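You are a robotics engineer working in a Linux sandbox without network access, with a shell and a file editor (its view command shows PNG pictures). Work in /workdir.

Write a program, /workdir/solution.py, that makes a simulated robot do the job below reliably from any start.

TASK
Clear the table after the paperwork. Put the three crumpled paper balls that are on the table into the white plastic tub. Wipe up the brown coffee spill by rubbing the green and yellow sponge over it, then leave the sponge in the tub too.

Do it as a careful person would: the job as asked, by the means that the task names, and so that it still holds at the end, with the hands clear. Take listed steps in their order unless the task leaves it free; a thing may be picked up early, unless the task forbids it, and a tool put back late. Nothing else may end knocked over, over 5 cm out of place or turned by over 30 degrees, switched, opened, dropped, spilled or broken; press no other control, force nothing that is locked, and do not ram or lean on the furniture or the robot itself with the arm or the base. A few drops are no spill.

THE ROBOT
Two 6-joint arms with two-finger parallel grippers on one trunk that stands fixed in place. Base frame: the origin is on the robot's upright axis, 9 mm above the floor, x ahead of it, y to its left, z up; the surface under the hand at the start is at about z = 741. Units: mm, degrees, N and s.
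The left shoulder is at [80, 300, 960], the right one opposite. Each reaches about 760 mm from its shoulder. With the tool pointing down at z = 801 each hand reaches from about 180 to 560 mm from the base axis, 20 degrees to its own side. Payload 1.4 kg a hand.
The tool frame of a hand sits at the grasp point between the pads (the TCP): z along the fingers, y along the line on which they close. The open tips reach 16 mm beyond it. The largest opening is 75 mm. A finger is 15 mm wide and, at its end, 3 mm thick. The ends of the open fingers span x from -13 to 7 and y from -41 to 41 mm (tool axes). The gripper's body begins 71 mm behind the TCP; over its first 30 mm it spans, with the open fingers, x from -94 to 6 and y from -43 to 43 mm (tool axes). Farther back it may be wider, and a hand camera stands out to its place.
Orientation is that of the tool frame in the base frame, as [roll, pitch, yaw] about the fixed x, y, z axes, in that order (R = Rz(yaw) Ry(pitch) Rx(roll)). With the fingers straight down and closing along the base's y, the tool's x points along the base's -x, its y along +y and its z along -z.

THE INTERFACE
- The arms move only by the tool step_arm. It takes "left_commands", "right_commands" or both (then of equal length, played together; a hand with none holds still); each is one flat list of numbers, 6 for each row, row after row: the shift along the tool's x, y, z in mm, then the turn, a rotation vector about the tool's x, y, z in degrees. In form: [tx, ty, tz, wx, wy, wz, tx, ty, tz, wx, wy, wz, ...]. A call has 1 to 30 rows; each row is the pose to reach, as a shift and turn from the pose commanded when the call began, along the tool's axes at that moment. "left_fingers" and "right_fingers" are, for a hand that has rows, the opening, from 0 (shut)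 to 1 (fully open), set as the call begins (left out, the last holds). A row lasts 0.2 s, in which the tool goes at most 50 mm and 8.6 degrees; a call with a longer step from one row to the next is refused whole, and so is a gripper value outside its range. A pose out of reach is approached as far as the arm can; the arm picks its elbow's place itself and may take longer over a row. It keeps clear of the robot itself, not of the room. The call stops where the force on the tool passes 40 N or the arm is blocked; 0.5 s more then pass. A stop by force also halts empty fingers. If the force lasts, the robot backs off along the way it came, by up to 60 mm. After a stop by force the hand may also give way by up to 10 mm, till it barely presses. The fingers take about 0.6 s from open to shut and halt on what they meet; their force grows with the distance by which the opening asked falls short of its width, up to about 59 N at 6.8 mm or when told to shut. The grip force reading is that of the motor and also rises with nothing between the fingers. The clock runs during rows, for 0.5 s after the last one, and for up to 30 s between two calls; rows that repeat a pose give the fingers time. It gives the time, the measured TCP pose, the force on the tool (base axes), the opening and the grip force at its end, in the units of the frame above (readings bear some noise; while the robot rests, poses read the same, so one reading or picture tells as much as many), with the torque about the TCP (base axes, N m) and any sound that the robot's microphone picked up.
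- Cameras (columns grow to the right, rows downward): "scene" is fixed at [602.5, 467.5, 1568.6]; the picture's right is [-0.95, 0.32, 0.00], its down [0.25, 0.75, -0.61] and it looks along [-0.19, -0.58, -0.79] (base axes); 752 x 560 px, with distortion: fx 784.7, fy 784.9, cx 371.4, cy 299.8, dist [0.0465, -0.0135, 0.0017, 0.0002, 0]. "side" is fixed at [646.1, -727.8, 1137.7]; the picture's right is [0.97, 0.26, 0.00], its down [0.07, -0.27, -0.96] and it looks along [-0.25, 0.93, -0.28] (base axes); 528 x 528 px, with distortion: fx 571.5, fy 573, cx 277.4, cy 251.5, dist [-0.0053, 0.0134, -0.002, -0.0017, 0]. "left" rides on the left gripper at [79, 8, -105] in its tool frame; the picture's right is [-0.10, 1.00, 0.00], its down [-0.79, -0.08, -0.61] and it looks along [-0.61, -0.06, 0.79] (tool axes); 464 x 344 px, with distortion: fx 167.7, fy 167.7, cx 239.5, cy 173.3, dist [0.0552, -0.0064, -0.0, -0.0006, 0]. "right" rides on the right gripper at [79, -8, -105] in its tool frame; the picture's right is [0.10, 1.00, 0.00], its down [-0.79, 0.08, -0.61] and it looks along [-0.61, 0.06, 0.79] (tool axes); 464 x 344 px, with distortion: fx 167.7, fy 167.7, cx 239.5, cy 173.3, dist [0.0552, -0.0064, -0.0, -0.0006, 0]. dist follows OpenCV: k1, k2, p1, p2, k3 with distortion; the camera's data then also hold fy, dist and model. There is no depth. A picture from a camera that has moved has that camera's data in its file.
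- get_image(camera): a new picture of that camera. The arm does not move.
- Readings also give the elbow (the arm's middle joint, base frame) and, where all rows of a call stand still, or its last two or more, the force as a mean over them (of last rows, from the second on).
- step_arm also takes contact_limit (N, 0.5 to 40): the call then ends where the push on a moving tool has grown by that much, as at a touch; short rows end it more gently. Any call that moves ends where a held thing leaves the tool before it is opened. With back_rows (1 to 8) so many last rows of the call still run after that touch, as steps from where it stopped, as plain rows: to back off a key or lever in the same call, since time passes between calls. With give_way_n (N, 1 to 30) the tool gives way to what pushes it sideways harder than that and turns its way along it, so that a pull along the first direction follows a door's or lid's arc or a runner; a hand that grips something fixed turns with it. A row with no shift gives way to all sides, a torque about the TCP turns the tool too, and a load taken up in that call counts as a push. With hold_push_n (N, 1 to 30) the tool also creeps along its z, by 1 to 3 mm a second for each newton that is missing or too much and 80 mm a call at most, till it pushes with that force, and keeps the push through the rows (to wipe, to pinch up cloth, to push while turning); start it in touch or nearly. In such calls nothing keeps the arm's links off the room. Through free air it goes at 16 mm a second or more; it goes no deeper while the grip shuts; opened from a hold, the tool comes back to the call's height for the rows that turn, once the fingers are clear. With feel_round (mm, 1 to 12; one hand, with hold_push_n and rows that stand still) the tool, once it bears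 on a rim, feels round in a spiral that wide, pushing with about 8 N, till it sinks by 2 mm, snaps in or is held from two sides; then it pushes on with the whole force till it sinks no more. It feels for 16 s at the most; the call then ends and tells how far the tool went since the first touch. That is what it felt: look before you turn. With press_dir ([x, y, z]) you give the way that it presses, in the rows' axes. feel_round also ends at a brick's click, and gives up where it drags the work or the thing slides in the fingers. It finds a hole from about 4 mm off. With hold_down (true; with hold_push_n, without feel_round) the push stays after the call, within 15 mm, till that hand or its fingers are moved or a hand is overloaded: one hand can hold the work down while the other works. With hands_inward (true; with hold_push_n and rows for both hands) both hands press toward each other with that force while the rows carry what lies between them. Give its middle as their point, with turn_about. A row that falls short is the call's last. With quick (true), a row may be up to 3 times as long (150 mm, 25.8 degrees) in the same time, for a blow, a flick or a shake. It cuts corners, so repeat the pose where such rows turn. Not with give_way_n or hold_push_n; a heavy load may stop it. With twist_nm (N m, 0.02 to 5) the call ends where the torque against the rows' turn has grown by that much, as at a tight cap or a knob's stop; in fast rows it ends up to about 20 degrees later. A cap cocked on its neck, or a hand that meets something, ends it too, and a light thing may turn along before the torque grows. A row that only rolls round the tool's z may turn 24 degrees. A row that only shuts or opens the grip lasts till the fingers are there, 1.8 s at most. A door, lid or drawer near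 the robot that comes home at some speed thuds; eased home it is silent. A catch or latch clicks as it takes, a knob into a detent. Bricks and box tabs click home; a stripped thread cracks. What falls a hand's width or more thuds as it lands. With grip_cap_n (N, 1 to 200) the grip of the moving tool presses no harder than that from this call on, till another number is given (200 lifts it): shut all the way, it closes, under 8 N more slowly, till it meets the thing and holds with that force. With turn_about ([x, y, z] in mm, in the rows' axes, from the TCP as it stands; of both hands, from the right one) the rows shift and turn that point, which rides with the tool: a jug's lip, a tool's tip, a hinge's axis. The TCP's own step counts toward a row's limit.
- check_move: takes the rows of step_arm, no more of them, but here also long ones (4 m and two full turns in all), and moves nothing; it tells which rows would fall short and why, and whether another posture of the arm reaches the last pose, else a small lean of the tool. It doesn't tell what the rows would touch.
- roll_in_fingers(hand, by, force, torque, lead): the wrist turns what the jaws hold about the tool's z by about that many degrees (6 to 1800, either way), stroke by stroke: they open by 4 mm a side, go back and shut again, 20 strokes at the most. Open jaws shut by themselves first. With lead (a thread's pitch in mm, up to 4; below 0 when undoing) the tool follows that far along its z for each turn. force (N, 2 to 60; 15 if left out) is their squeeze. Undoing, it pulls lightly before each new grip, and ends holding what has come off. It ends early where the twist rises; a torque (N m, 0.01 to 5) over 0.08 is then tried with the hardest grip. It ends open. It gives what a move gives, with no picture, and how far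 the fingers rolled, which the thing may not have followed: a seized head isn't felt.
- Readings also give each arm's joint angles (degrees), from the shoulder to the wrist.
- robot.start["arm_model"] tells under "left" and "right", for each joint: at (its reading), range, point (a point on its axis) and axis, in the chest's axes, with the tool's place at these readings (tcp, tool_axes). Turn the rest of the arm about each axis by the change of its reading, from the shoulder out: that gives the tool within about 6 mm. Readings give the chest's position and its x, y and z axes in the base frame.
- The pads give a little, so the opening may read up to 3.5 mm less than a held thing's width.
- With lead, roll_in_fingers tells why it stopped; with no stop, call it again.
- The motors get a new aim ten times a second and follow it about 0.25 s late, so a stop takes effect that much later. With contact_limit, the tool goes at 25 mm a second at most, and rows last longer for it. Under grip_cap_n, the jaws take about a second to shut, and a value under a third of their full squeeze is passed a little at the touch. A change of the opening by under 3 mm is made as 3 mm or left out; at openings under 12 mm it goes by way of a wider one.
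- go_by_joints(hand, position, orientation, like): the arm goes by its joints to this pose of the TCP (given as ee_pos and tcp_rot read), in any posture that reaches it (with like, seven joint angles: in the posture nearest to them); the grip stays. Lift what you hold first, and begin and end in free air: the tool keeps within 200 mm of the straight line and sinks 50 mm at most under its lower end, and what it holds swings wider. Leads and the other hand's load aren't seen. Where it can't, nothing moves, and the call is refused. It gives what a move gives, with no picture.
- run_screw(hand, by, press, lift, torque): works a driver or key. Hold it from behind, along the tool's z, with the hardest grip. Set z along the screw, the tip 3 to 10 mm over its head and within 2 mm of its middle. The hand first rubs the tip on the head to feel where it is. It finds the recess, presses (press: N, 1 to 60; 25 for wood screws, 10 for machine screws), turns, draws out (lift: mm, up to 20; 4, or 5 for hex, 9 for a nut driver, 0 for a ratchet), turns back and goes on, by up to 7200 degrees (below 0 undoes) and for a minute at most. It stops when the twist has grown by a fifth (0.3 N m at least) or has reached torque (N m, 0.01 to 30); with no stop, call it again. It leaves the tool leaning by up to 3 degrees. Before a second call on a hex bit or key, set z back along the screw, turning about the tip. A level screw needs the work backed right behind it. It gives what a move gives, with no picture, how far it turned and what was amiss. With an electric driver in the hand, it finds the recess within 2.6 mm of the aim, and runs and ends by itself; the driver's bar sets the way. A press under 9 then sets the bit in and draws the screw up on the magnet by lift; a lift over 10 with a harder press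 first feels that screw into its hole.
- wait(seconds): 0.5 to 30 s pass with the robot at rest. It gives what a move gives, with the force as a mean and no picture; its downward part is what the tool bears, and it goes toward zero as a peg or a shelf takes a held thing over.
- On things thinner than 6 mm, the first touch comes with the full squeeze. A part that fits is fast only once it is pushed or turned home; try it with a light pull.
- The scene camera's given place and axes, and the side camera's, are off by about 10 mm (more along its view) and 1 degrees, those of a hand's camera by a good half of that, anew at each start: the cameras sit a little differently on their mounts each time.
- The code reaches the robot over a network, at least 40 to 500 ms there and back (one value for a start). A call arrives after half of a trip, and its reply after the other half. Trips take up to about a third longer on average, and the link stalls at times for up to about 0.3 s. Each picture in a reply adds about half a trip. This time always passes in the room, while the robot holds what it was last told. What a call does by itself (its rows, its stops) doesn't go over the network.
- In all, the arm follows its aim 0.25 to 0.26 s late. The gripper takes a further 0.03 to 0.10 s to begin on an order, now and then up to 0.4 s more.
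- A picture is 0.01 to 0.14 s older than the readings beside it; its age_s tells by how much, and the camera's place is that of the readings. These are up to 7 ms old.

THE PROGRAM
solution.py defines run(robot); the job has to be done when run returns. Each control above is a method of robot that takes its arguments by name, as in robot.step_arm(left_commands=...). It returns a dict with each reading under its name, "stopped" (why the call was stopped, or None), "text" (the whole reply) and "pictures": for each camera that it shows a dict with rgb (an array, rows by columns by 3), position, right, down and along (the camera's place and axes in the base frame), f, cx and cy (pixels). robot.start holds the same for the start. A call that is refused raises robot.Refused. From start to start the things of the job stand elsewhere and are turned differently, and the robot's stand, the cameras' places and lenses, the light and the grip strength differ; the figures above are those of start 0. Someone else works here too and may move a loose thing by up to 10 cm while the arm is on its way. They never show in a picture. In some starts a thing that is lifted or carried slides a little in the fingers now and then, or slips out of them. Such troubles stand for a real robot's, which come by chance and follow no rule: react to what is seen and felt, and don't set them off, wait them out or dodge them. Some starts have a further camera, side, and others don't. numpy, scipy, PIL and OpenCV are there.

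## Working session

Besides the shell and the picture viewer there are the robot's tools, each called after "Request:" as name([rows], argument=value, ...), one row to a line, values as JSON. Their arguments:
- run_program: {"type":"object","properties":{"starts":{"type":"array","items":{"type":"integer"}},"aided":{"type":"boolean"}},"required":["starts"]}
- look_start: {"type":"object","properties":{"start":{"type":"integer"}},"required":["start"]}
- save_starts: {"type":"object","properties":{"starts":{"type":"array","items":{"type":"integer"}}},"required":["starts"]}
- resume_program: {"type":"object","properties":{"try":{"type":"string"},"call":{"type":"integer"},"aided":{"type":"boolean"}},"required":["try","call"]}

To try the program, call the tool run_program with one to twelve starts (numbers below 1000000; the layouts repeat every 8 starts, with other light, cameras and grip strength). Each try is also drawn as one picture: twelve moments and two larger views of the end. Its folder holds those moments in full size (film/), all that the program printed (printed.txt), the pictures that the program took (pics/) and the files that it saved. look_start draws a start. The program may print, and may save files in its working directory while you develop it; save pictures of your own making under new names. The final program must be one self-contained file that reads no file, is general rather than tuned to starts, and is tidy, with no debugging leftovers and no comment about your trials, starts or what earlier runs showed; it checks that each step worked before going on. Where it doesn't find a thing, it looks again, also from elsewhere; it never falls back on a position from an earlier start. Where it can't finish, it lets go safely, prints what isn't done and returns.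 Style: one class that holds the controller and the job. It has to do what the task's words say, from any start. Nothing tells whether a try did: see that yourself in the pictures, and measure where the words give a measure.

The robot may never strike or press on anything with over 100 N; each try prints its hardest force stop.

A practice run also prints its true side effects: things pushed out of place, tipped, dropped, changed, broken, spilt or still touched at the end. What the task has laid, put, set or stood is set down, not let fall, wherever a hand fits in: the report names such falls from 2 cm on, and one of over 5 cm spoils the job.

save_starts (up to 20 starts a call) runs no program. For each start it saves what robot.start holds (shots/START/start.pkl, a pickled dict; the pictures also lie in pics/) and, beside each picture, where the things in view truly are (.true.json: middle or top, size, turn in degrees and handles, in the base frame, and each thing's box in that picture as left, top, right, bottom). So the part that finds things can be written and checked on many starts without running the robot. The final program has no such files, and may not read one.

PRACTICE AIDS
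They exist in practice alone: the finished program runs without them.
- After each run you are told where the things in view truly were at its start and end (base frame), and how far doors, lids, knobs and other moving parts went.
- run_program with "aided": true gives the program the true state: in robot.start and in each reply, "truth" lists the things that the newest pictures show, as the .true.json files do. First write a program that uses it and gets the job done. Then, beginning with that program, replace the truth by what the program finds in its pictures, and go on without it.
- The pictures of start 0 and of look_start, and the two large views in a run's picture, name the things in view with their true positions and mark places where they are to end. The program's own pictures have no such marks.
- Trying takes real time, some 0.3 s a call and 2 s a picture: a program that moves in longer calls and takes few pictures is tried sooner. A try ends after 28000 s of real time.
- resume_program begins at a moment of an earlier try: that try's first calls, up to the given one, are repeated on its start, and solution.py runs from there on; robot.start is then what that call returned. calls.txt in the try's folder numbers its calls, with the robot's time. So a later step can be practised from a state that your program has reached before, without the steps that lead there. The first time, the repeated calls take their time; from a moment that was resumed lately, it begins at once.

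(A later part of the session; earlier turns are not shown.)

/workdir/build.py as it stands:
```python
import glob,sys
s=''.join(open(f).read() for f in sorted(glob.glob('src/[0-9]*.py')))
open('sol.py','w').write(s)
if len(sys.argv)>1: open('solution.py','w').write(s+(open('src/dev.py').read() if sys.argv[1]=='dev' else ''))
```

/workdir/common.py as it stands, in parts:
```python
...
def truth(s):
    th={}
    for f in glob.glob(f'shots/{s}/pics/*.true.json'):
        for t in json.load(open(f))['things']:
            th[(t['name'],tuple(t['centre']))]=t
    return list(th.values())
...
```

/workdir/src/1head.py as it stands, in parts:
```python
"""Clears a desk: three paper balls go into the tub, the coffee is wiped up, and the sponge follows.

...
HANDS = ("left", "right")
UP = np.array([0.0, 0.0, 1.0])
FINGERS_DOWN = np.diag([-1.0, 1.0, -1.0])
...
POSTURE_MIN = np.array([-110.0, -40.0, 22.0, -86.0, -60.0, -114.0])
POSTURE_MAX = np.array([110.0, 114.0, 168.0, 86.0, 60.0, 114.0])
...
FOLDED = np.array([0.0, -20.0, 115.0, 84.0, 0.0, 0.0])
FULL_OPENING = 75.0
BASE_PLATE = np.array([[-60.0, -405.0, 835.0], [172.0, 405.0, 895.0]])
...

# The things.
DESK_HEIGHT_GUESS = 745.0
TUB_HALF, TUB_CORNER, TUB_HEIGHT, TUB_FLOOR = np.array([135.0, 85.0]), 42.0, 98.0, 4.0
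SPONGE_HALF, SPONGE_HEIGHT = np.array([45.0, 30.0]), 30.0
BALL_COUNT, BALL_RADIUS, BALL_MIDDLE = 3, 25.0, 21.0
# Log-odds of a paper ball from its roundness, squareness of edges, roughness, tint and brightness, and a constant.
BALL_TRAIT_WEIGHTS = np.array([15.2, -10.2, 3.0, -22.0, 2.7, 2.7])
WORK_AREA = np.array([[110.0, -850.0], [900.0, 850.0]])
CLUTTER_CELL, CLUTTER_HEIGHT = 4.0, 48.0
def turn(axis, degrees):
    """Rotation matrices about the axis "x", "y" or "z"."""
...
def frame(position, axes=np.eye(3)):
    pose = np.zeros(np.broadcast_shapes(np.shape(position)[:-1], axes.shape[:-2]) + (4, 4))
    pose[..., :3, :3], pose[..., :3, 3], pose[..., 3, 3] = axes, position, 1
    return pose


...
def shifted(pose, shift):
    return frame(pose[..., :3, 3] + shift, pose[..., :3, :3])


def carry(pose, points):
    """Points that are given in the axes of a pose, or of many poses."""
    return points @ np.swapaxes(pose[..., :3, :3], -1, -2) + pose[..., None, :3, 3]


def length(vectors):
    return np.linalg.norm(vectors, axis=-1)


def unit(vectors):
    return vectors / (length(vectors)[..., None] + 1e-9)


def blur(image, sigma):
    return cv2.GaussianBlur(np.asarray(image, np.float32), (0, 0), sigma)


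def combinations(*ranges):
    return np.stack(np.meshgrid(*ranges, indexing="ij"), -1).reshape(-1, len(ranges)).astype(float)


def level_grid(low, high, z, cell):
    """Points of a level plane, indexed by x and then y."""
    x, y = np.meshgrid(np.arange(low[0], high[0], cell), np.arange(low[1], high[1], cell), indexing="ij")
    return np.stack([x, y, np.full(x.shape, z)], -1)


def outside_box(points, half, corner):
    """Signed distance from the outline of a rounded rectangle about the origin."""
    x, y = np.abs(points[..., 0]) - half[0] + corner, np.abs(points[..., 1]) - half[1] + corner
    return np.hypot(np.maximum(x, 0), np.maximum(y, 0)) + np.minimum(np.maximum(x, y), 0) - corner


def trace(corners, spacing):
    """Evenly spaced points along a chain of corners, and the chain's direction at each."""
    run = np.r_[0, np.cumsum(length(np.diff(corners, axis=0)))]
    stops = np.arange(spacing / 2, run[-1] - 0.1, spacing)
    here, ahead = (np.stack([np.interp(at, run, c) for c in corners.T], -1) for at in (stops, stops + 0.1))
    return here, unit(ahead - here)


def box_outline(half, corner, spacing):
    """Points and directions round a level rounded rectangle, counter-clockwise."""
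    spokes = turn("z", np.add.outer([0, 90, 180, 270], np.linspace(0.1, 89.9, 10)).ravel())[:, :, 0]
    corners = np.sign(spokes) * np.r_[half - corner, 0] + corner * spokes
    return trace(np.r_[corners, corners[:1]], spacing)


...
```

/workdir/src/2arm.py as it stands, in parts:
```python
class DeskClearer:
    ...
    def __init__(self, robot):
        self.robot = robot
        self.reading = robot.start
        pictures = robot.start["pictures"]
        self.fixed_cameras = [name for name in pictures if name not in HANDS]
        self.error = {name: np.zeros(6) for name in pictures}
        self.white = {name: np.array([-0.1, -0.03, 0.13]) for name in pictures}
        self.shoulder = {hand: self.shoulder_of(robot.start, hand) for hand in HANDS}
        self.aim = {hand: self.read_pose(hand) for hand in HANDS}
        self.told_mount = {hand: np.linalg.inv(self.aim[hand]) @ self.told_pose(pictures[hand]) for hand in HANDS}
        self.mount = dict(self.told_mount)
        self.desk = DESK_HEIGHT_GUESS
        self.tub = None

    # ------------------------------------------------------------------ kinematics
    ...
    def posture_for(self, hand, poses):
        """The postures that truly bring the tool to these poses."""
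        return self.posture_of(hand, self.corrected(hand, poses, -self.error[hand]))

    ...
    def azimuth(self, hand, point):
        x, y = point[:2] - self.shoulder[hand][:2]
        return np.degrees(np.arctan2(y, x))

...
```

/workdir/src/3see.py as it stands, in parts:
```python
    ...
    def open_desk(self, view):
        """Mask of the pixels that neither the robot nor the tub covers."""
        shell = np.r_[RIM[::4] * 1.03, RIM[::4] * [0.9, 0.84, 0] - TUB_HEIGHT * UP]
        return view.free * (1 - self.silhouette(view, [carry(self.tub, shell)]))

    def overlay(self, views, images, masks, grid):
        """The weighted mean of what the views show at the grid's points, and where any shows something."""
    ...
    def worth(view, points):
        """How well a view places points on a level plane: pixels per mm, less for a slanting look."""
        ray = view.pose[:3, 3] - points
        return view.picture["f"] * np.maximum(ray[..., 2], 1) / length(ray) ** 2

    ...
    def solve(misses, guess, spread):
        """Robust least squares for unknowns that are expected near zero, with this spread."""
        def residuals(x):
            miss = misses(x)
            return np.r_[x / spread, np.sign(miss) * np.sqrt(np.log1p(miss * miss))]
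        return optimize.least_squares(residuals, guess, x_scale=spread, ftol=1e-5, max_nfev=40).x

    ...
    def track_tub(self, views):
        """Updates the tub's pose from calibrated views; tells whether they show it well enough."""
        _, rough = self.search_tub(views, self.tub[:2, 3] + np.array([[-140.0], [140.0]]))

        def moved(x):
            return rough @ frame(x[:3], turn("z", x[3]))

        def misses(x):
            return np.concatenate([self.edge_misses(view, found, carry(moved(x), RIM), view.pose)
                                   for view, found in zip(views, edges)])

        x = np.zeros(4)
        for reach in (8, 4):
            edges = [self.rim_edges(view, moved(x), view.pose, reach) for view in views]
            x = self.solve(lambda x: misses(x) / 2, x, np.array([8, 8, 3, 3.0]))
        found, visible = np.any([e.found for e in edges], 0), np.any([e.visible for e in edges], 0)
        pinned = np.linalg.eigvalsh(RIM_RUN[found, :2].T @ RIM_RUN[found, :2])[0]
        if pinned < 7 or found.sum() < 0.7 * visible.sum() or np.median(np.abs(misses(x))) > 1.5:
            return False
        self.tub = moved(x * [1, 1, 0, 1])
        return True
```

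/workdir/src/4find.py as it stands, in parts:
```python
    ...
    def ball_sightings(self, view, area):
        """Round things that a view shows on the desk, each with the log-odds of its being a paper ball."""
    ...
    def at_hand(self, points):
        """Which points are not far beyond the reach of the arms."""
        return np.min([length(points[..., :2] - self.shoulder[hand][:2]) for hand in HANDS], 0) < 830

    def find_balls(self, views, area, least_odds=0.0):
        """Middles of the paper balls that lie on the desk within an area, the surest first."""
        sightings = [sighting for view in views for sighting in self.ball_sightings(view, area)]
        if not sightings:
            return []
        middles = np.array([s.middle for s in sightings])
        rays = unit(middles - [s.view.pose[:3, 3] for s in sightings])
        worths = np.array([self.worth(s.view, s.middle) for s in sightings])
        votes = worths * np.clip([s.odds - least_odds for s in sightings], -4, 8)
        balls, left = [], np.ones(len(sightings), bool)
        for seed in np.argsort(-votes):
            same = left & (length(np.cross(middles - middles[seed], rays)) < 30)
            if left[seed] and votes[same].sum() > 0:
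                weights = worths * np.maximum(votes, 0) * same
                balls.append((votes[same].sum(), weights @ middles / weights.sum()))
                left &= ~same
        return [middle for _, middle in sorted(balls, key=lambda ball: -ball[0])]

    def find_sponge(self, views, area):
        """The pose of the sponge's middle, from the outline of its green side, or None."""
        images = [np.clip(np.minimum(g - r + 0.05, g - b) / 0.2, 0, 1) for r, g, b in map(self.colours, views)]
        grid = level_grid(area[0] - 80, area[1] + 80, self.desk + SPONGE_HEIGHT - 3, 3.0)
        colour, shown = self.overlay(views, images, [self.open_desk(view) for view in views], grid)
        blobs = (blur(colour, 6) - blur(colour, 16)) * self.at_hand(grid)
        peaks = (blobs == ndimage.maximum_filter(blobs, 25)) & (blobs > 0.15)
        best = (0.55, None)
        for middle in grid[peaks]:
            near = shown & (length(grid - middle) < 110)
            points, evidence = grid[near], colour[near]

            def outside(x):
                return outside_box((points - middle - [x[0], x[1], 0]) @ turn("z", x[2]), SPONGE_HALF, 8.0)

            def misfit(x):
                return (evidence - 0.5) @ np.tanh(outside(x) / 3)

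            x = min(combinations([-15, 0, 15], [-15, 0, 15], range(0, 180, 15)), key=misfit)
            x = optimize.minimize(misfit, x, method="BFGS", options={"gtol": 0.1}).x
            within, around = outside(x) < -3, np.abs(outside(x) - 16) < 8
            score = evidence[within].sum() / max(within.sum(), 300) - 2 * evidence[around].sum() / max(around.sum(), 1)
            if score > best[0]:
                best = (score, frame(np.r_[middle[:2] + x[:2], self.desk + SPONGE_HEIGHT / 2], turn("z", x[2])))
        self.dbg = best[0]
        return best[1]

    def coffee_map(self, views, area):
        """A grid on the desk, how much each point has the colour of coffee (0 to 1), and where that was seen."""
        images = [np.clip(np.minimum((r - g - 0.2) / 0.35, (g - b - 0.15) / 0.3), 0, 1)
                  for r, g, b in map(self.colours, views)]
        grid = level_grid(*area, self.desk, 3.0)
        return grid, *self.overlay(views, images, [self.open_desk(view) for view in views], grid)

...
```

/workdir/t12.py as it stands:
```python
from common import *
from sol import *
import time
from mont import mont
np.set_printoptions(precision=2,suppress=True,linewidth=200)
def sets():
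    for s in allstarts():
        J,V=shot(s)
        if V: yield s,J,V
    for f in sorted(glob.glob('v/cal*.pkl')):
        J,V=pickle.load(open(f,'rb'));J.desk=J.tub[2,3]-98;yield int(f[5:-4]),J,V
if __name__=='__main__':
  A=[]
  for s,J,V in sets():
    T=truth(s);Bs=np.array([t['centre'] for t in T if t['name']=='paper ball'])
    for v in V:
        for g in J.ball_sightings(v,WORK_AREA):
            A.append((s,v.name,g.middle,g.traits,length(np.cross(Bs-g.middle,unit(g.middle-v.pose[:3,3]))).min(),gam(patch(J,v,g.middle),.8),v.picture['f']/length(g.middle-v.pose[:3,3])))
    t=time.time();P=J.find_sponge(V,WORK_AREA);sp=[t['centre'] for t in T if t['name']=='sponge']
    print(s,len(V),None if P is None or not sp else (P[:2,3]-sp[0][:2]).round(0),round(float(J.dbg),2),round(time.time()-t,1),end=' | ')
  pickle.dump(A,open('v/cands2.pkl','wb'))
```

View /workdir/v/a.png

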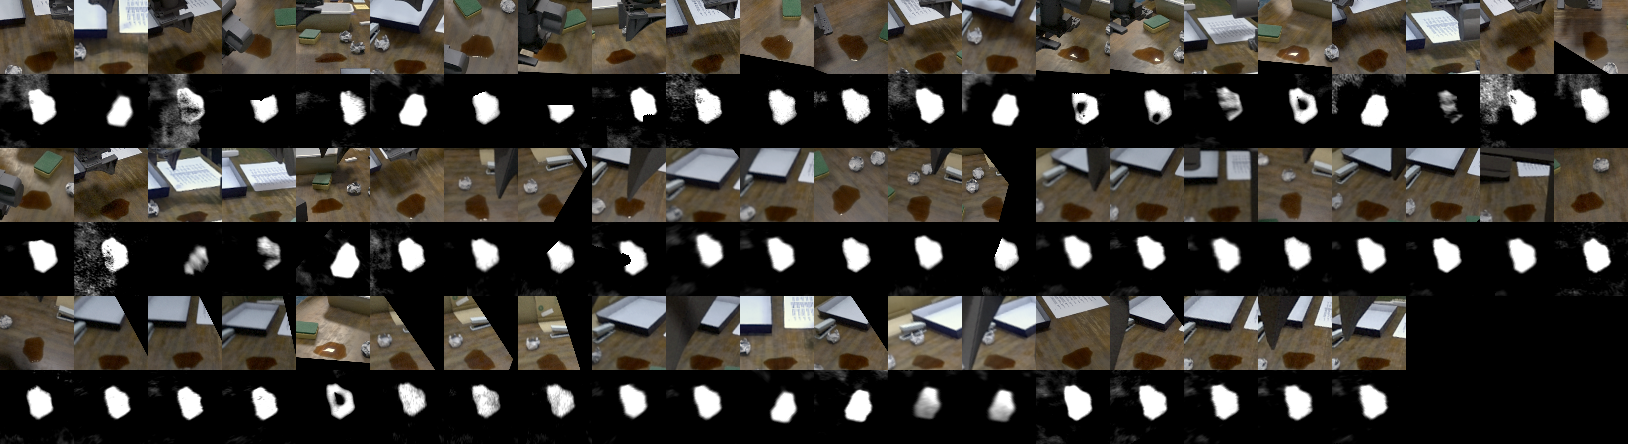

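View /workdir/v/b.png

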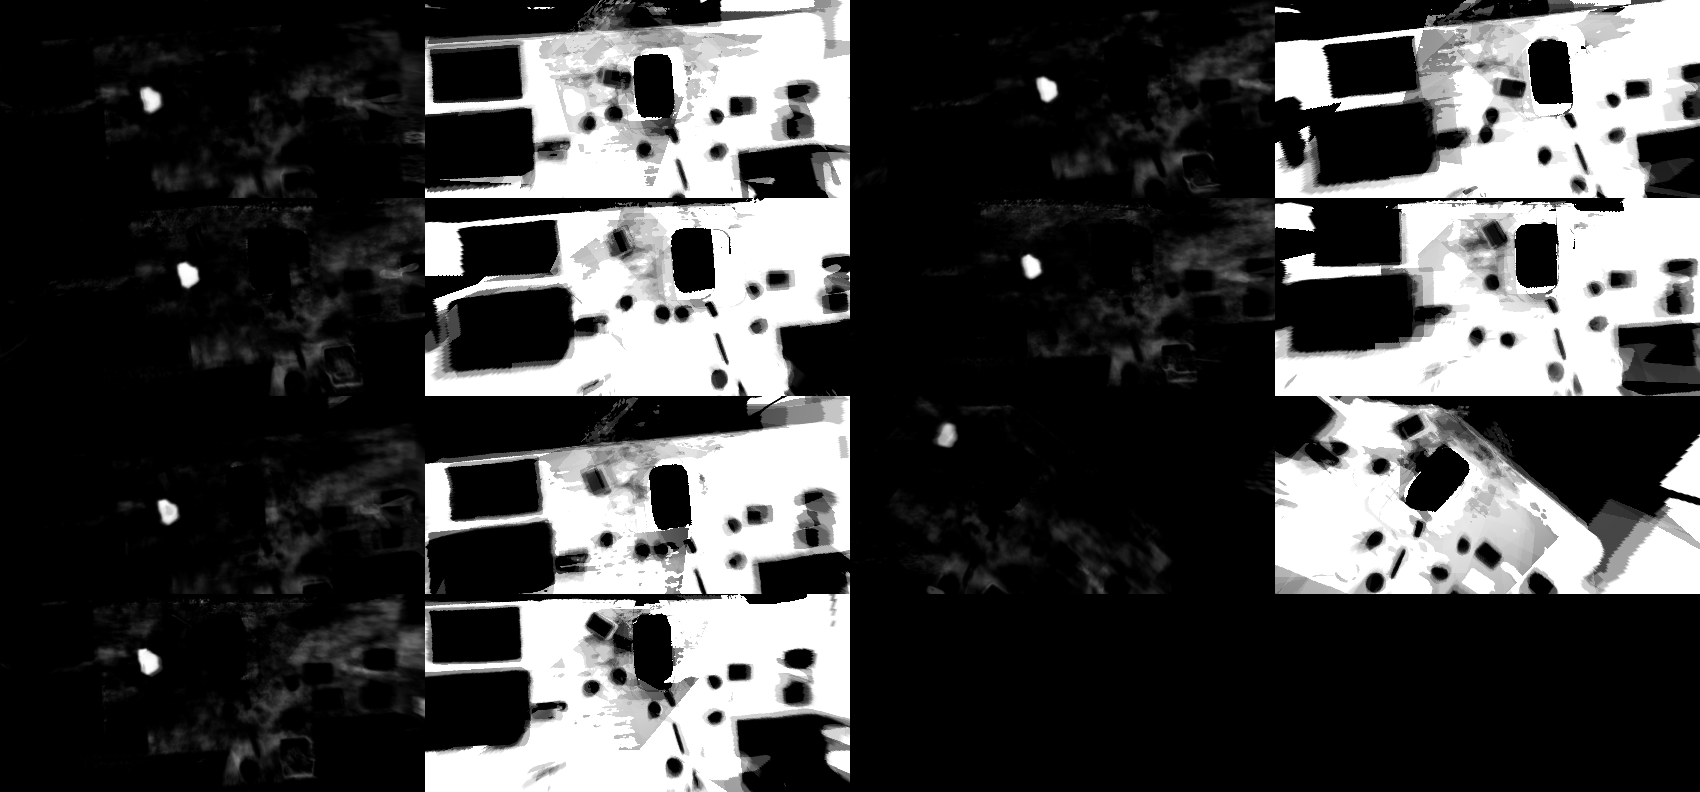

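```bash
cd /workdir && python - <<'E'
s=open('src/4find.py').read()
i=s.index('    def find_balls');j=s.index('    def find_sponge')
s=s[:i]+'''    def find_balls(self, views, area, least_odds=0.0):
        """The paper balls that lie on the desk within an area, the surest first."""
        sightings = [sighting for view in views for sighting in self.ball_sightings(view, area)]
        if not sightings:
            return []
        middles = np.array([s.middle for s in sightings])
        sights = middles - [s.view.pose[:3, 3] for s in sightings]
        rays = unit(sights)
        votes = np.array([self.worth(s.view, s.middle) * np.clip(s.odds - least_odds, -4, 8) for s in sightings])
        pulls = (np.eye(3) - rays[:, None] * rays[..., None]) * (130 / length(sights))[:, None, None] ** 4
        balls, left = [], np.ones(len(sightings), bool)
        for seed in np.argsort(-votes):
            same = left & (length(np.cross(middles - middles[seed], rays)) < 30)
            if left[seed] and votes[same].sum() > 0:
                sure = same & (votes > 0)
                shift = np.linalg.solve(pulls[sure].sum(0) + np.diag(UP) / 9,
                                        np.einsum("nij,nj->i", pulls[sure], middles[sure] - middles[seed]))
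                balls.append(SimpleNamespace(kind=BALL, pose=frame(middles[seed] + shift), votes=votes[same].sum()))
                left &= ~same
        return sorted(balls, key=lambda ball: -ball.votes)

'''+s[j:]
s=s.replace('''        """The pose of the sponge's middle, from the outline of its green side, or None."""''','''        """The sponge, from the outline of its green side, or None."""''')
s=s.replace('''                best = (score, frame(np.r_[middle[:2] + x[:2], self.desk + SPONGE_HEIGHT / 2], turn("z", x[2])))
        self.dbg = best[0]
''','''                pose = frame(np.r_[middle[:2] + x[:2], self.desk + SPONGE.half[2]], turn("z", x[2]))
                best = (score, SimpleNamespace(kind=SPONGE, pose=pose, score=score))
''').replace('SPONGE_HEIGHT - 3','2 * SPONGE.half[2] - 3').replace('SPONGE_HALF, 8.0','SPONGE.half, SPONGE.corner').replace('BALL_MIDDLE','BALL.half[2]')
i=s.index('    def coffee_map')
s=s[:i]+'''    def find_spill(self, views, area):
        """The points of the desk that the largest coffee-coloured patch within an area covers."""
        images = [np.clip(np.minimum((r - g - 0.2) / 0.35, (g - b - 0.15) / 0.3), 0, 1)
                  for r, g, b in map(self.colours, views)]
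        grid = level_grid(*area, self.desk, 3.0)
        colour, _ = self.overlay(views, images, [self.open_desk(view) for view in views], grid)
        blobs = (blur(colour, 5) - blur(colour, 20)) * self.at_hand(grid)
        peak = np.unravel_index(blobs.argmax(), blobs.shape)
        patches, _ = ndimage.label(blur(colour, 1) > 0.5 * blur(colour, 5)[peak])
        return grid[(patches == patches[peak]) & (patches > 0) & (blobs[peak] > 0.25)]

    def map_clutter(self, views):
        """Maps the distance from whatever is neither bare wood nor a thing of the job."""
        grid = level_grid(*WORK_AREA, self.desk + 10, CLUTTER_CELL)
        images = [(blur(r - b, 1.5) > 0.17) * 1.0 for r, _, b in map(self.colours, views)]
        wood, _ = self.overlay(views, images, [self.open_desk(view) for view in views], grid)
        known = (self.gap_to_things(grid) < 14) | (outside_box(within(self.tub, grid), TUB_HALF, TUB_CORNER) < 20)
        clutter = ndimage.binary_opening((blur(wood, 1) < 0.4) & ~known)
        self.clutter = CLUTTER_CELL * (ndimage.distance_transform_edt(~clutter)
                                       - ndimage.distance_transform_edt(clutter))
'''
s=s.replace('''            within, around = outside(x) < -3, np.abs(outside(x) - 16) < 8
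            score = evidence[within].sum() / max(within.sum(), 300) - 2 * evidence[around].sum() / max(around.sum(), 1)''','''            inner, outer = outside(x) < -3, np.abs(outside(x) - 16) < 8
            score = evidence[inner].sum() / max(inner.sum(), 300) - 2 * evidence[outer].sum() / max(outer.sum(), 1)''')
open('src/4find.py','w').write(s)

s=open('src/1head.py').read()
i=s.index('SPONGE_HALF, SPONGE');j=s.index('# Log-odds')
s=s[:i]+'''BALL = SimpleNamespace(half=np.array([26.0, 26.0, 22.0]), corner=26.0, widths=(30.0, 60.0), squeeze=16.0)
SPONGE = SimpleNamespace(half=np.array([45.0, 30.0, 15.0]), corner=8.0, widths=(20.0, 66.0), squeeze=25.0)
BALL_COUNT = 3
'''+s[j:]
s=s.replace('''def length(''','''def within(pose, points):
    """Points of the base frame in the axes of a pose."""
    return (points - pose[:3, 3]) @ pose[:3, :3]


def length(''')
s=s.replace('''def level_grid(''','''def around(point, reach):
    """The square area round a point."""
    return point[:2] + np.array([[-reach], [reach]])


def shortfall(value, wanted, scale):
    """A cost that grows as a value falls short of what is wanted."""
    return (np.maximum(wanted - value, 0) / scale) ** 2


def level_grid(''')
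s=s.replace('''def trace(''','''def outside_block(beside, above):
    """Signed distance from an upright block, given those from its outline and from its top."""
    return np.hypot(np.maximum(beside, 0), np.maximum(above, 0)) + np.minimum(np.maximum(beside, above), 0)


def trace(''')
s=s.replace('''# The things.''','''# Edges of a finger (y from its pad) and of the rest of the hand (one half), in tool axes.
FINGER_EDGES = np.array([(7, 0, -60), (7, 0, 16), (7, 3, 16), (7, 6, 0), (7, 12, -22), (7, 26, -60), (-95, 10, -58),
                         (-95, 4, -50), (-60, 8, -39), (-38, 8, -26), (-21, 6, -3), (-6, 3, 16)], float)
BODY_EDGES = np.array([(-94, 0, -62), (-94, 44, -62), (-94, 44, -90), (8, 44, -90), (8, 0, -90), (8, 0, -62),
                       (8, 44, -62), (-24, 20, -100), (-24, 20, -190), (-16, 0, -190), (-16, 5, -106), (72, 8, -106),
                       (78, 23, -100), (100, 23, -116), (100, 0, -116), (88, 0, -136), (88, 23, -136)], float)
FAST, SLOW = 200.0, 80.0
HOVER, STANDOFF = 135.0, 55.0

# The things.''')
open('src/1head.py','w').write(s)

s=open('src/2arm.py').read()
s=s.replace('''        self.tub = None
''','''        self.tub = self.clutter = self.spill = self.held = None
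        self.loose, self.stowed = [], []
''')
open('src/2arm.py','w').write(s)
s=open('src/3see.py').read()
s=s.replace("self.tub[:2, 3] + np.array([[-140.0], [140.0]])","around(self.tub[:3, 3], 140.0)")
open('src/3see.py','w').write(s)
E
cat > src/5plan.py <<'E'

    # ------------------------------------------------------------------ planning

    @staticmethod
    def hand_points(opening):
        """Points that cover the outside of a hand, in tool axes."""
        finger, body = (np.r_[edges, trace(edges, 16.0)[0]] for edges in (FINGER_EDGES, BODY_EDGES))
        half = np.r_[finger + [0, opening / 2, 0], body]
        return np.r_[half, half * [1, -1, 1]]

    @staticmethod
    def load_points(load):
        """Points that cover the lower outside of a held thing, in tool axes."""
        if load.kind is BALL:
            return load.grip[:3, 3] + BALL.half[2] * unit(combinations(*[[-1, 0, 1]] * 3))
        return carry(load.grip, box_outline(SPONGE.half[:2], SPONGE.corner, 12.0)[0] - SPONGE.half[2] * UP)

    def gap_to_furniture(self, points):
        """Distance from the walls of the tub and from the robot's own base plate."""
        local = within(self.tub, points)
        beside, above = outside_box(local, TUB_HALF, TUB_CORNER), local[..., 2]
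        wall = outside_block(np.maximum(beside, 0.14 * np.minimum(above, 0) - 8 - beside), above)
        middle, half = BASE_PLATE.mean(0), np.ptp(BASE_PLATE, axis=0) / 2
        return np.minimum(wall, outside_block(outside_box(points - middle, half, 0), points[..., 2] - BASE_PLATE[1, 2]))

    def gap_to_things(self, points, but=None):
        """Distance from the balls and the sponge, on the desk or in the tub."""
        placed = [(thing.kind, thing.pose) for thing in self.loose if thing is not but]
        placed += [(thing.kind, self.tub @ thing.pose) for thing in self.stowed]
        gap = np.full(points.shape[:-1], 1e3)
        for kind, pose in placed:
            local = within(pose, points)
            gap = np.minimum(gap, outside_block(outside_box(local, kind.half, kind.corner), local[..., 2] - kind.half[2]))
        return gap

    def gap_to_clutter(self, points):
        cells = np.moveaxis((points[..., :2] - WORK_AREA[0]) / CLUTTER_CELL, -1, 0)
        beside = ndimage.map_coordinates(self.clutter, cells, order=0, mode="nearest")
        return outside_block(beside, points[..., 2] - self.desk - CLUTTER_HEIGHT)

    def risk(self, points, but=None):
        """A cost for each set of points that grows as it nears anything."""
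        furniture = self.gap_to_furniture(points).min(-1)
        return (shortfall(furniture, 26, 10) + shortfall(furniture, 8, 2)
                + shortfall(points[..., 2].min(-1) - self.desk, 7, 3)
                + shortfall(self.gap_to_things(points, but).min(-1), 12, 7)
                + shortfall(np.maximum(self.gap_to_clutter(points).min(-1), -8), 18, 9))

    @staticmethod
    def way_in(poses):
        """The poses through which the tool comes down to these: the last stretch is square to the closing line."""
        closing = poses[..., :3, 1]
        near = shifted(poses, STANDOFF * unit(UP - closing[..., 2:] * closing))
        return shifted(near, (HOVER - STANDOFF) * UP), near, poses

    def strain(self, hand, poses):
        """A cost for each pose that grows toward the limits of the arm, and is infinite beyond them."""
        postures = self.posture_for(hand, poses)
        room = np.minimum(postures - POSTURE_MIN, POSTURE_MAX - postures)
        cost = shortfall(room, [5, 5, 25, 8, 45, 90], [5, 5, 14, 6, 40, 90]).sum(-1)
        return np.where(room.min(-1) < 0, np.inf, cost)

    def best_visit(self, hand, poses, costs, opening, but=None):
        """The pose to come down to that has the least cost, strain and risk."""
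        costs = costs + np.max([self.strain(hand, stage) for stage in self.way_in(poses)[::2]], 0)
        points = self.hand_points(opening)
        order = np.argsort(costs)
        best = SimpleNamespace(hand=hand, pose=None, cost=np.inf)
        for batch in np.split(order, range(200, len(order), 200)):
            if costs[batch[0]] >= min(best.cost, HOPELESS):
                break
            _, near, goal = self.way_in(poses[batch])
            totals = costs[batch] + self.risk(np.concatenate([carry(near, points), carry(goal, points)], 1), but)
            if totals.min() < best.cost:
                best = SimpleNamespace(hand=hand, pose=goal[totals.argmin()], cost=totals.min())
        return best

    @staticmethod
    def attitudes(headings, tilts, leans):
        """Tool axes, and their costs, for fingers that tilt forward and a closing line that leans off the level."""
        heading, tilt, lean = combinations(headings, tilts, leans).T
        return turn("z", heading) @ turn("x", lean) @ turn("y", -tilt) @ FINGERS_DOWN, (tilt / 45) ** 2 + (lean / 22) ** 2

    def plan_grasp(self, hand, thing, purpose):
        """The best grasp of a thing, counting the cost of what it is to be held for."""
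        middle = thing.pose[:3, 3]
        if thing.kind is BALL:
            headings = self.azimuth(hand, middle) + np.arange(-110, 111, 10)
            families = [self.attitudes(headings, range(-20, 73, 4), range(-32, 33, 8))]
            rise, short = combinations([3, 7, 11], [-4, 2, 8]).T[..., None]
            extra = ((rise - 3) / 5) ** 2 + ((short + 4) / 8) ** 2
        else:
            headings = np.degrees(np.arctan2(thing.pose[1, 0], thing.pose[0, 0])) + np.array([0, 180])
            families = [self.attitudes(headings, [tilt], [0]) for tilt in range(-40, 51, 10)]
            rise, short, extra = np.array([[12.0]]), np.array([[0.0]]), np.zeros((1, 1))
        plans = []
        for axes, costs in families:
            rising = unit(UP - axes[:, 2:, 1] * axes[:, :, 1])
            ahead = axes[:, :, 2] if thing.kind is BALL else axes[:, :, 2] * [1, 1, 0]
            poses = frame(middle + rise[..., None] * rising - short[..., None] * ahead, axes).reshape(-1, 4, 4)
            plan = self.best_visit(hand, poses, (costs + extra).ravel(), FULL_OPENING, thing)
            plan.total = plan.cost
            if plan.cost < HOPELESS:
                load = SimpleNamespace(kind=thing.kind, hand=hand, grip=np.linalg.inv(plan.pose) @ thing.pose)
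                plan.total += min(purpose(load).cost, REGRASP)
            plans.append(plan)
        return min(plans, key=lambda plan: (plan.cost >= HOPELESS, plan.total))

    def plan_setting_down(self, load, spots, costs):
        """The best pose from which a held thing rests on one of these spots."""
        headings = self.azimuth(load.hand, spots.mean(0)) + np.arange(-105, 106, 15)
        axes, awkward = self.attitudes(headings, range(-40, 61, 5), [-20, 0, 20] if load.kind is BALL else [-8, 0, 8])
        if load.kind is SPONGE:
            slant = np.degrees(np.arccos(np.clip((axes @ load.grip[:3, 2])[:, 2], -1, 1)))
            axes, awkward = axes[slant < 22], (slant[slant < 22] / 10) ** 2
        shape = (self.load_points(load) - load.grip[:3, 3]) @ np.swapaxes(axes, 1, 2)
        middles = spots[:, None] + (1 - shape[..., 2].min(1))[:, None] * UP
        points = middles[:, :, None] + shape if load.kind is SPONGE else middles[:, :1, None] + 1.15 * shape[0]
        crowding = (shortfall(self.gap_to_furniture(points).min(-1), 12, 7)
                    + shortfall(self.gap_to_things(points).min(-1), 8, 6))
        poses = frame(middles - axes @ load.grip[:3, 3], axes).reshape(-1, 4, 4)
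        return self.best_visit(load.hand, poses, (costs[:, None] + awkward + crowding).ravel(), RELEASE_OPENING)

    def plan_stowing(self, load):
        """Where to set a thing down in the tub; the balls leave the end free that the wiping arm reaches best."""
        local = combinations(np.arange(-75, 76, 15), np.arange(-28, 29, 14), [TUB_FLOOR - TUB_HEIGHT])
        wiper = min(self.shoulder.values(), key=lambda shoulder: length(shoulder - self.spill.mean(0)))
        toward = local[:, 0] * np.sign(within(self.tub, wiper)[0])
        costs = shortfall(-toward, 75, 55) - 0.3 * (local[:, 1] / 28) ** 2 if load.kind is BALL else 0 * toward
        return self.plan_setting_down(load, carry(self.tub, local), costs)

    def plan_relay(self, load, target):
        """Where to set a thing down on the desk so that the hand nearest to a target can take it well."""
        taker = min(self.shoulder.values(), key=lambda shoulder: length(shoulder - target))
        spots = level_grid(*WORK_AREA, self.desk, 20.0).reshape(-1, 3)
        room = np.min([self.gap_to_clutter(spots), self.gap_to_things(spots),
                       outside_box(within(self.tub, spots), TUB_HALF, TUB_CORNER) - 20,
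                       length(spots[:, None] - self.spill[::5]).min(1), spots[:, 0] - BASE_PLATE[1, 0] - 60], 0)
        costs = (shortfall(room, 80, 20) + shortfall(-length((spots - taker)[:, :2]), -420, 70)
                 + shortfall(-length((spots - self.shoulder[load.hand])[:, :2]), -400, 100))
        best = np.argsort(costs)[:40]
        return self.plan_setting_down(load, spots[best], costs[best])

    def plan_wiping(self, load):
        """Poses that rub the flat of the held sponge to and fro over the whole spill."""
        heading = np.degrees(np.arctan2(*(load.grip[1, :2] * [-1, 1])))
        best = SimpleNamespace(cost=np.inf)
        points = self.hand_points(SPONGE.half[1] * 2)
        outline = box_outline(SPONGE.half[:2], SPONGE.corner, 12.0)[0]
        for yaw in range(0, 360, 10):
            base = frame(self.spill.mean(0) + SPONGE.half[2] * UP, turn("z", yaw))
            local = within(base, self.spill)
            low, high = local.min(0) + [20, 0, 0], local.max(0) - [20, 0, 0]
            lanes = np.linspace(low[0], high[0], 3)
            corners = np.array([(x, y, 0) for x in lanes for y in (low[1], high[1], low[1])])
            sponges = base @ frame(corners)
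            poses = sponges @ np.linalg.inv(load.grip)
            swept = np.concatenate([carry(poses, points), carry(sponges, outline)], 1)
            cost = (self.strain(load.hand, poses) + self.risk(swept)).max()
            if cost < best.cost:
                best = SimpleNamespace(cost=cost, poses=poses)
        return best

    def viewpoint(self, hand, point):
        """The posture in which the hand points at a point from well above everything."""
        tilts = np.arange(-20, 60, 4)
        axes, costs = self.attitudes([self.azimuth(hand, point)], tilts, [0])
        poses = frame(np.r_[point[:2], self.desk] + 185 * axes[:, :, 2] / axes[:, 2:, 2], axes)
        return self.posture_for(hand, poses[(costs + self.strain(hand, poses)).argmin()])
E
sed -i 's/^HOVER, STANDOFF = .*/&\n# Costs of plans: what it is worth to set a thing down and take it anew, and what is not worth trying.\nREGRASP, HOPELESS = 9.0, 60.0/; s/^FULL_OPENING = 75.0/FULL_OPENING, RELEASE_OPENING = 75.0, 70.0/' src/1head.py
python build.py
cat > t15.py <<'E'
# offline plan test from surveys
from t12 import *
def att(J,p):
    if p.pose is None: return 'none'
    R=p.pose[:3,:3];pts=carry(p.pose,J.hand_points(72))
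    return f"{p.hand[0]} c{p.cost:.1f} q{J.posture_for(p.hand,p.pose).round().astype(int)} tilt{np.degrees(np.arccos(-R[2,2])):.0f} lean{np.degrees(np.arcsin(R[2,1])):.0f} gap{J.gap_to_furniture(pts).min():.0f}/{pts[:,2].min()-J.desk:.0f}/{J.gap_to_clutter(pts).min():.0f}"
def sim(J):
    for t in sorted(J.loose,key=lambda t:(t.kind is SPONGE,t.pose[0,3])):
        t0=time.time();pur=J.plan_stowing if t.kind is BALL else J.plan_wiping
        p=min((J.plan_grasp(h,t,pur) for h in HANDS),key=lambda p:p.total)
        if p.pose is None: print('  NONE',t.pose[:2,3]);continue
        J.loose=[x for x in J.loose if x is not t];load=SimpleNamespace(kind=t.kind,hand=p.hand,grip=np.linalg.inv(p.pose)@t.pose)
        d=J.plan_stowing(load);P=np.eye(4)
        if d.pose is not None: P=frame((np.linalg.inv(J.tub)@d.pose@load.grip)[:3,3]);J.stowed.append(SimpleNamespace(kind=t.kind,pose=P))
        print('  ',t.pose[:2,3].round(),att(J,p),'->',att(J,d),P[:2,3].round(),'' if t.kind is BALL else 'wipe %.1f'%J.plan_wiping(load).cost,'%.1fs'%(time.time()-t0))
if __name__=='__main__':
  for f in sorted(glob.glob('v/cal*.pkl')):
    J,V=pickle.load(open(f,'rb'));J.desk=J.tub[2,3]-98;s=int(f[5:-4]);J.stowed=[];t0=time.time()
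    B=J.find_balls(V,WORK_AREA);J.loose=B[:3]+[J.find_sponge(V,WORK_AREA)];J.spill=J.find_spill(V,WORK_AREA);J.map_clutter(V)
    Bs=np.array([t['centre'] for t in truth(s) if t['name']=='paper ball'])
    print(s,[(round(b.votes,1),length(Bs-b.pose[:3,3]).min().round()) for b in B].__repr__().replace('np.float64',''),len(J.spill),'%.1fs'%(time.time()-t0))
    sim(J)
E
python t15.py
```

```text
0 [((17.9), (11.0)), ((17.5), (7.0)), ((13.3), (14.0))] 641 5.6s
   [559. -97.] r c0.8 q[ 23  58  67  32  -4 -12] tilt20 lean0 gap26/9/58 -> r c2.4 q[39 58 66 35 18 44] tilt25 lean0 gap16/13/82 [ 15. -14.]  1.9s
   [ 600. -195.] r c0.8 q[10 58 68 28  8 17] tilt24 lean0 gap129/8/67 -> r c4.3 q[ 44  62  64  20 -28 -41] tilt40 lean0 gap7/15/66 [75. -0.]  1.1s
   [701.  25.] r c7.0 q[25 79 44 -7 10  4] tilt60 lean0 gap19/4/21 -> r c6.4 q[ 47  55  69  42 -11 -50] tilt15 lean0 gap13/22/100 [-45.  -0.]  1.4s
   [418. -92.] r c1.0 q[ 22  33 121  -2  32  48] tilt40 lean0 gap32/10/24 -> r c4.7 q[ 54  44  94  16 -29 -52] tilt35 lean0 gap9/19/35 [-60.  -0.] wipe 0.0 0.4s
1 [((18.2), (18.0)), ((12.4), (26.0)), ((8.5), (14.0))] 643 4.9s
   [560.  18.] l c1.0 q[-30  60  65  24   2  -1] tilt28 lean0 gap57/9/91 -> l c0.9 q[ -5  34 108  33  -8 -79] tilt10 lean0 gap19/15/78 [45. 28.]  1.5s
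   [641.  -4.] l c1.3 q[-28  69  59   2   2  -1] tilt48 lean0 gap84/6/36 -> l c1.7 q[-12  36 107  39  16 107] tilt15 lean0 gap20/8/108 [ 30. -28.]  1.2s
   [717. 226.] l c1.4 q[-5 69 61 -4 -8 -8] tilt52 lean0 gap26/6/16 -> l c5.6 q[ -7  20 134  20 -13 -78] tilt15 lean0 gap17/8/57 [-45.  28.]  1.5s
   [452.  89.] r c0.8 q[42 59 65 31 16 32] tilt30 lean0 gap21/10/186 -> r c13.7 q[58 65 55 23 17 21] tilt40 lean0 gap7/23/121 [-45.   0.] wipe 0.0 0.5s
2 [((14.3), (2.0)), ((13.1), (9.0)), ((12.0), (10.0))] 678 4.1s
   [521. -42.] l c1.2 q[-34  61  66  21  -9  -9] tilt36 lean0 gap52/8/102 -> l c1.2 q[ -7  33 112  36 -17 -82] tilt15 lean0 gap17/14/77 [45. 28.]  1.7s
   [566.  96.] l c1.3 q[-24  59  68  29  14  29] tilt32 lean0 gap30/9/120 -> l c1.8 q[-17  35 109  43  12 108] tilt15 lean0 gap19/14/111 [ 30. -28.]  1.3s
   [568. 176.] l c3.4 q[-16  61  62  42  20  50] tilt28 lean0 gap12/8/52 -> l c4.5 q[-11  21 133  23 -16 -63] tilt15 lean0 gap18/12/129 [-30.  28.]  1.9s
   [285. -71.] r c0.0 q[ 43  41 100  46   2 -14] tilt10 lean0 gap32/10/118 -> r c54.8 q[ 67  60  58  54   9 104] tilt13 lean-8 gap-3/26/79 [-75. -14.] wipe 0.0 0.4s
3 [((20.7), (9.0)), ((10.2), (21.0)), ((8.7), (20.0))] 579 5.0s
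   [444.  17.] l c0.7 q[-35  54  72  44   7  41] tilt12 lean0 gap28/8/74 -> l c1.2 q[-16  27 117  30 -10 -63] tilt10 lean0 gap16/15/83 [45. 28.]  1.7s
   [652. -40.] l c2.3 q[-30  73  53  -3  -1   2] tilt56 lean0 gap84/7/89 -> l c2.1 q[-24  29 115  39  14 110] tilt15 lean0 gap18/13/89 [ 30. -28.]  1.2s
   [666.  82.] l c1.4 q[-19  66  65  -5  -1   2] tilt52 lean0 gap44/6/76 -> l c4.6 q[-19  15 138  18 -14 -60] tilt15 lean0 gap19/8/121 [-30.  28.]  1.4s
   [252.  22.] l c52.5 q[-52  30 115  37 -20 -96] tilt20 lean0 gap-3/10/-3 -> l c3.8 q[-15  11 141  16 -23 -62] tilt25 lean0 gap20/18/122 [-30.  14.] wipe 0.0 0.3s
34 [((14.4), (18.0)), ((9.1), (15.0)), ((8.0), (6.0))] 637 5.3s
   [ 673. -123.] r c1.2 q[15 64 67  0  7 13] tilt48 lean0 gap137/6/63 -> r c12.2 q[ 47  73  47  13 -26 -16] tilt50 lean0 gap4/12/86 [45. -0.]  1.9s
   [720.  12.] r c8.9 q[23 82 34  4 22 49] tilt59 lean-24 gap22/6/68 -> r c5.1 q[47 61 61 28 -2 51] tilt28 lean-20 gap22/10/132 [-15. -28.]  1.0s
   [722.  94.] l c61.1 q[-17  76  39  15 -11 -36] tilt52 lean24 gap-5/6/16 -> l c4.0 q[-18  47  80  48 -16 -61] tilt15 lean0 gap26/26/136 [-30.  28.]  0.5s
   [ 444. -155.] r c1.2 q[ 22  33 111  14  -1   8] tilt20 lean0 gap128/10/9 -> r c15.7 q[ 50  59  62  28 -13 -29] tilt31 lean8 gap12/20/52 [-60.  14.] wipe 0.0 0.4s
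4 [((10.9), (18.0)), ((6.6), (12.0)), ((2.6), (31.0))] 576 4.6s
   [ 308. -572.] r c0.7 q[-50  40  99  35  -2 -17] tilt8 lean0 gap99/10/16 -> r c0.8 q[ 8 43 93 39  6 38] tilt10 lean0 gap17/15/68 [-45.  28.]  0.7s
   [ 388. -421.] r c0.5 q[-21  44  96  43   0   2] tilt0 lean0 gap62/5/58 -> r c4.4 q[ 15  32 114  24   8  30] tilt15 lean0 gap19/8/54 [30. 28.]  1.6s
   [ 668. -443.] r c1.2 q[-12  66  62   7  -8  -6] tilt48 lean0 gap44/6/20 -> r c11.4 q[ 24  35 109  37 -14 -82] tilt15 lean0 gap8/8/56 [75.  0.]  2.3s
   [ 232. -288.] r c8.1 q[-24  36 130  42  18 -32] tilt30 lean0 gap19/10/-4 -> r c18.2 q[ 19  40 100  39 -14 102] tilt15 lean0 gap8/26/49 [-45.  14.] wipe 0.0 0.4s
5 [((19.6), (11.0)), ((14.9), (10.0)), ((11.8), (11.0))] 688 4.7s
   [432. -77.] r c0.6 q[ 26  46  90  42  -1 -80] tilt0 lean0 gap25/6/46 -> r c1.0 q[47 47 85 35 11 45] tilt15 lean0 gap16/8/56 [ 45. -28.]  1.1s
   [ 479. -180.] l c1.8 q[-48  68  58   7   0   0] tilt48 lean0 gap23/6/12 -> l c0.9 q[-35  35 109  28 -12 -51] tilt15 lean0 gap20/8/69 [30. 28.]  1.1s
   [565.  64.] l c4.8 q[-20  59  68  23 -21 -17] tilt37 lean-8 gap15/8/6 -> l c5.1 q[-41  34 108  36   3  44] tilt5 lean0 gap14/18/58 [-30.   0.]  2.4s
   [ 240. -142.] r c35.6 q[ 45  27 124  35  -3   6] tilt10 lean0 gap-1/10/-4 -> r c2.1 q[ 53  50  80  51   3 -50] tilt5 lean0 gap15/19/57 [-45.  -0.] wipe 0.0 0.2s
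```

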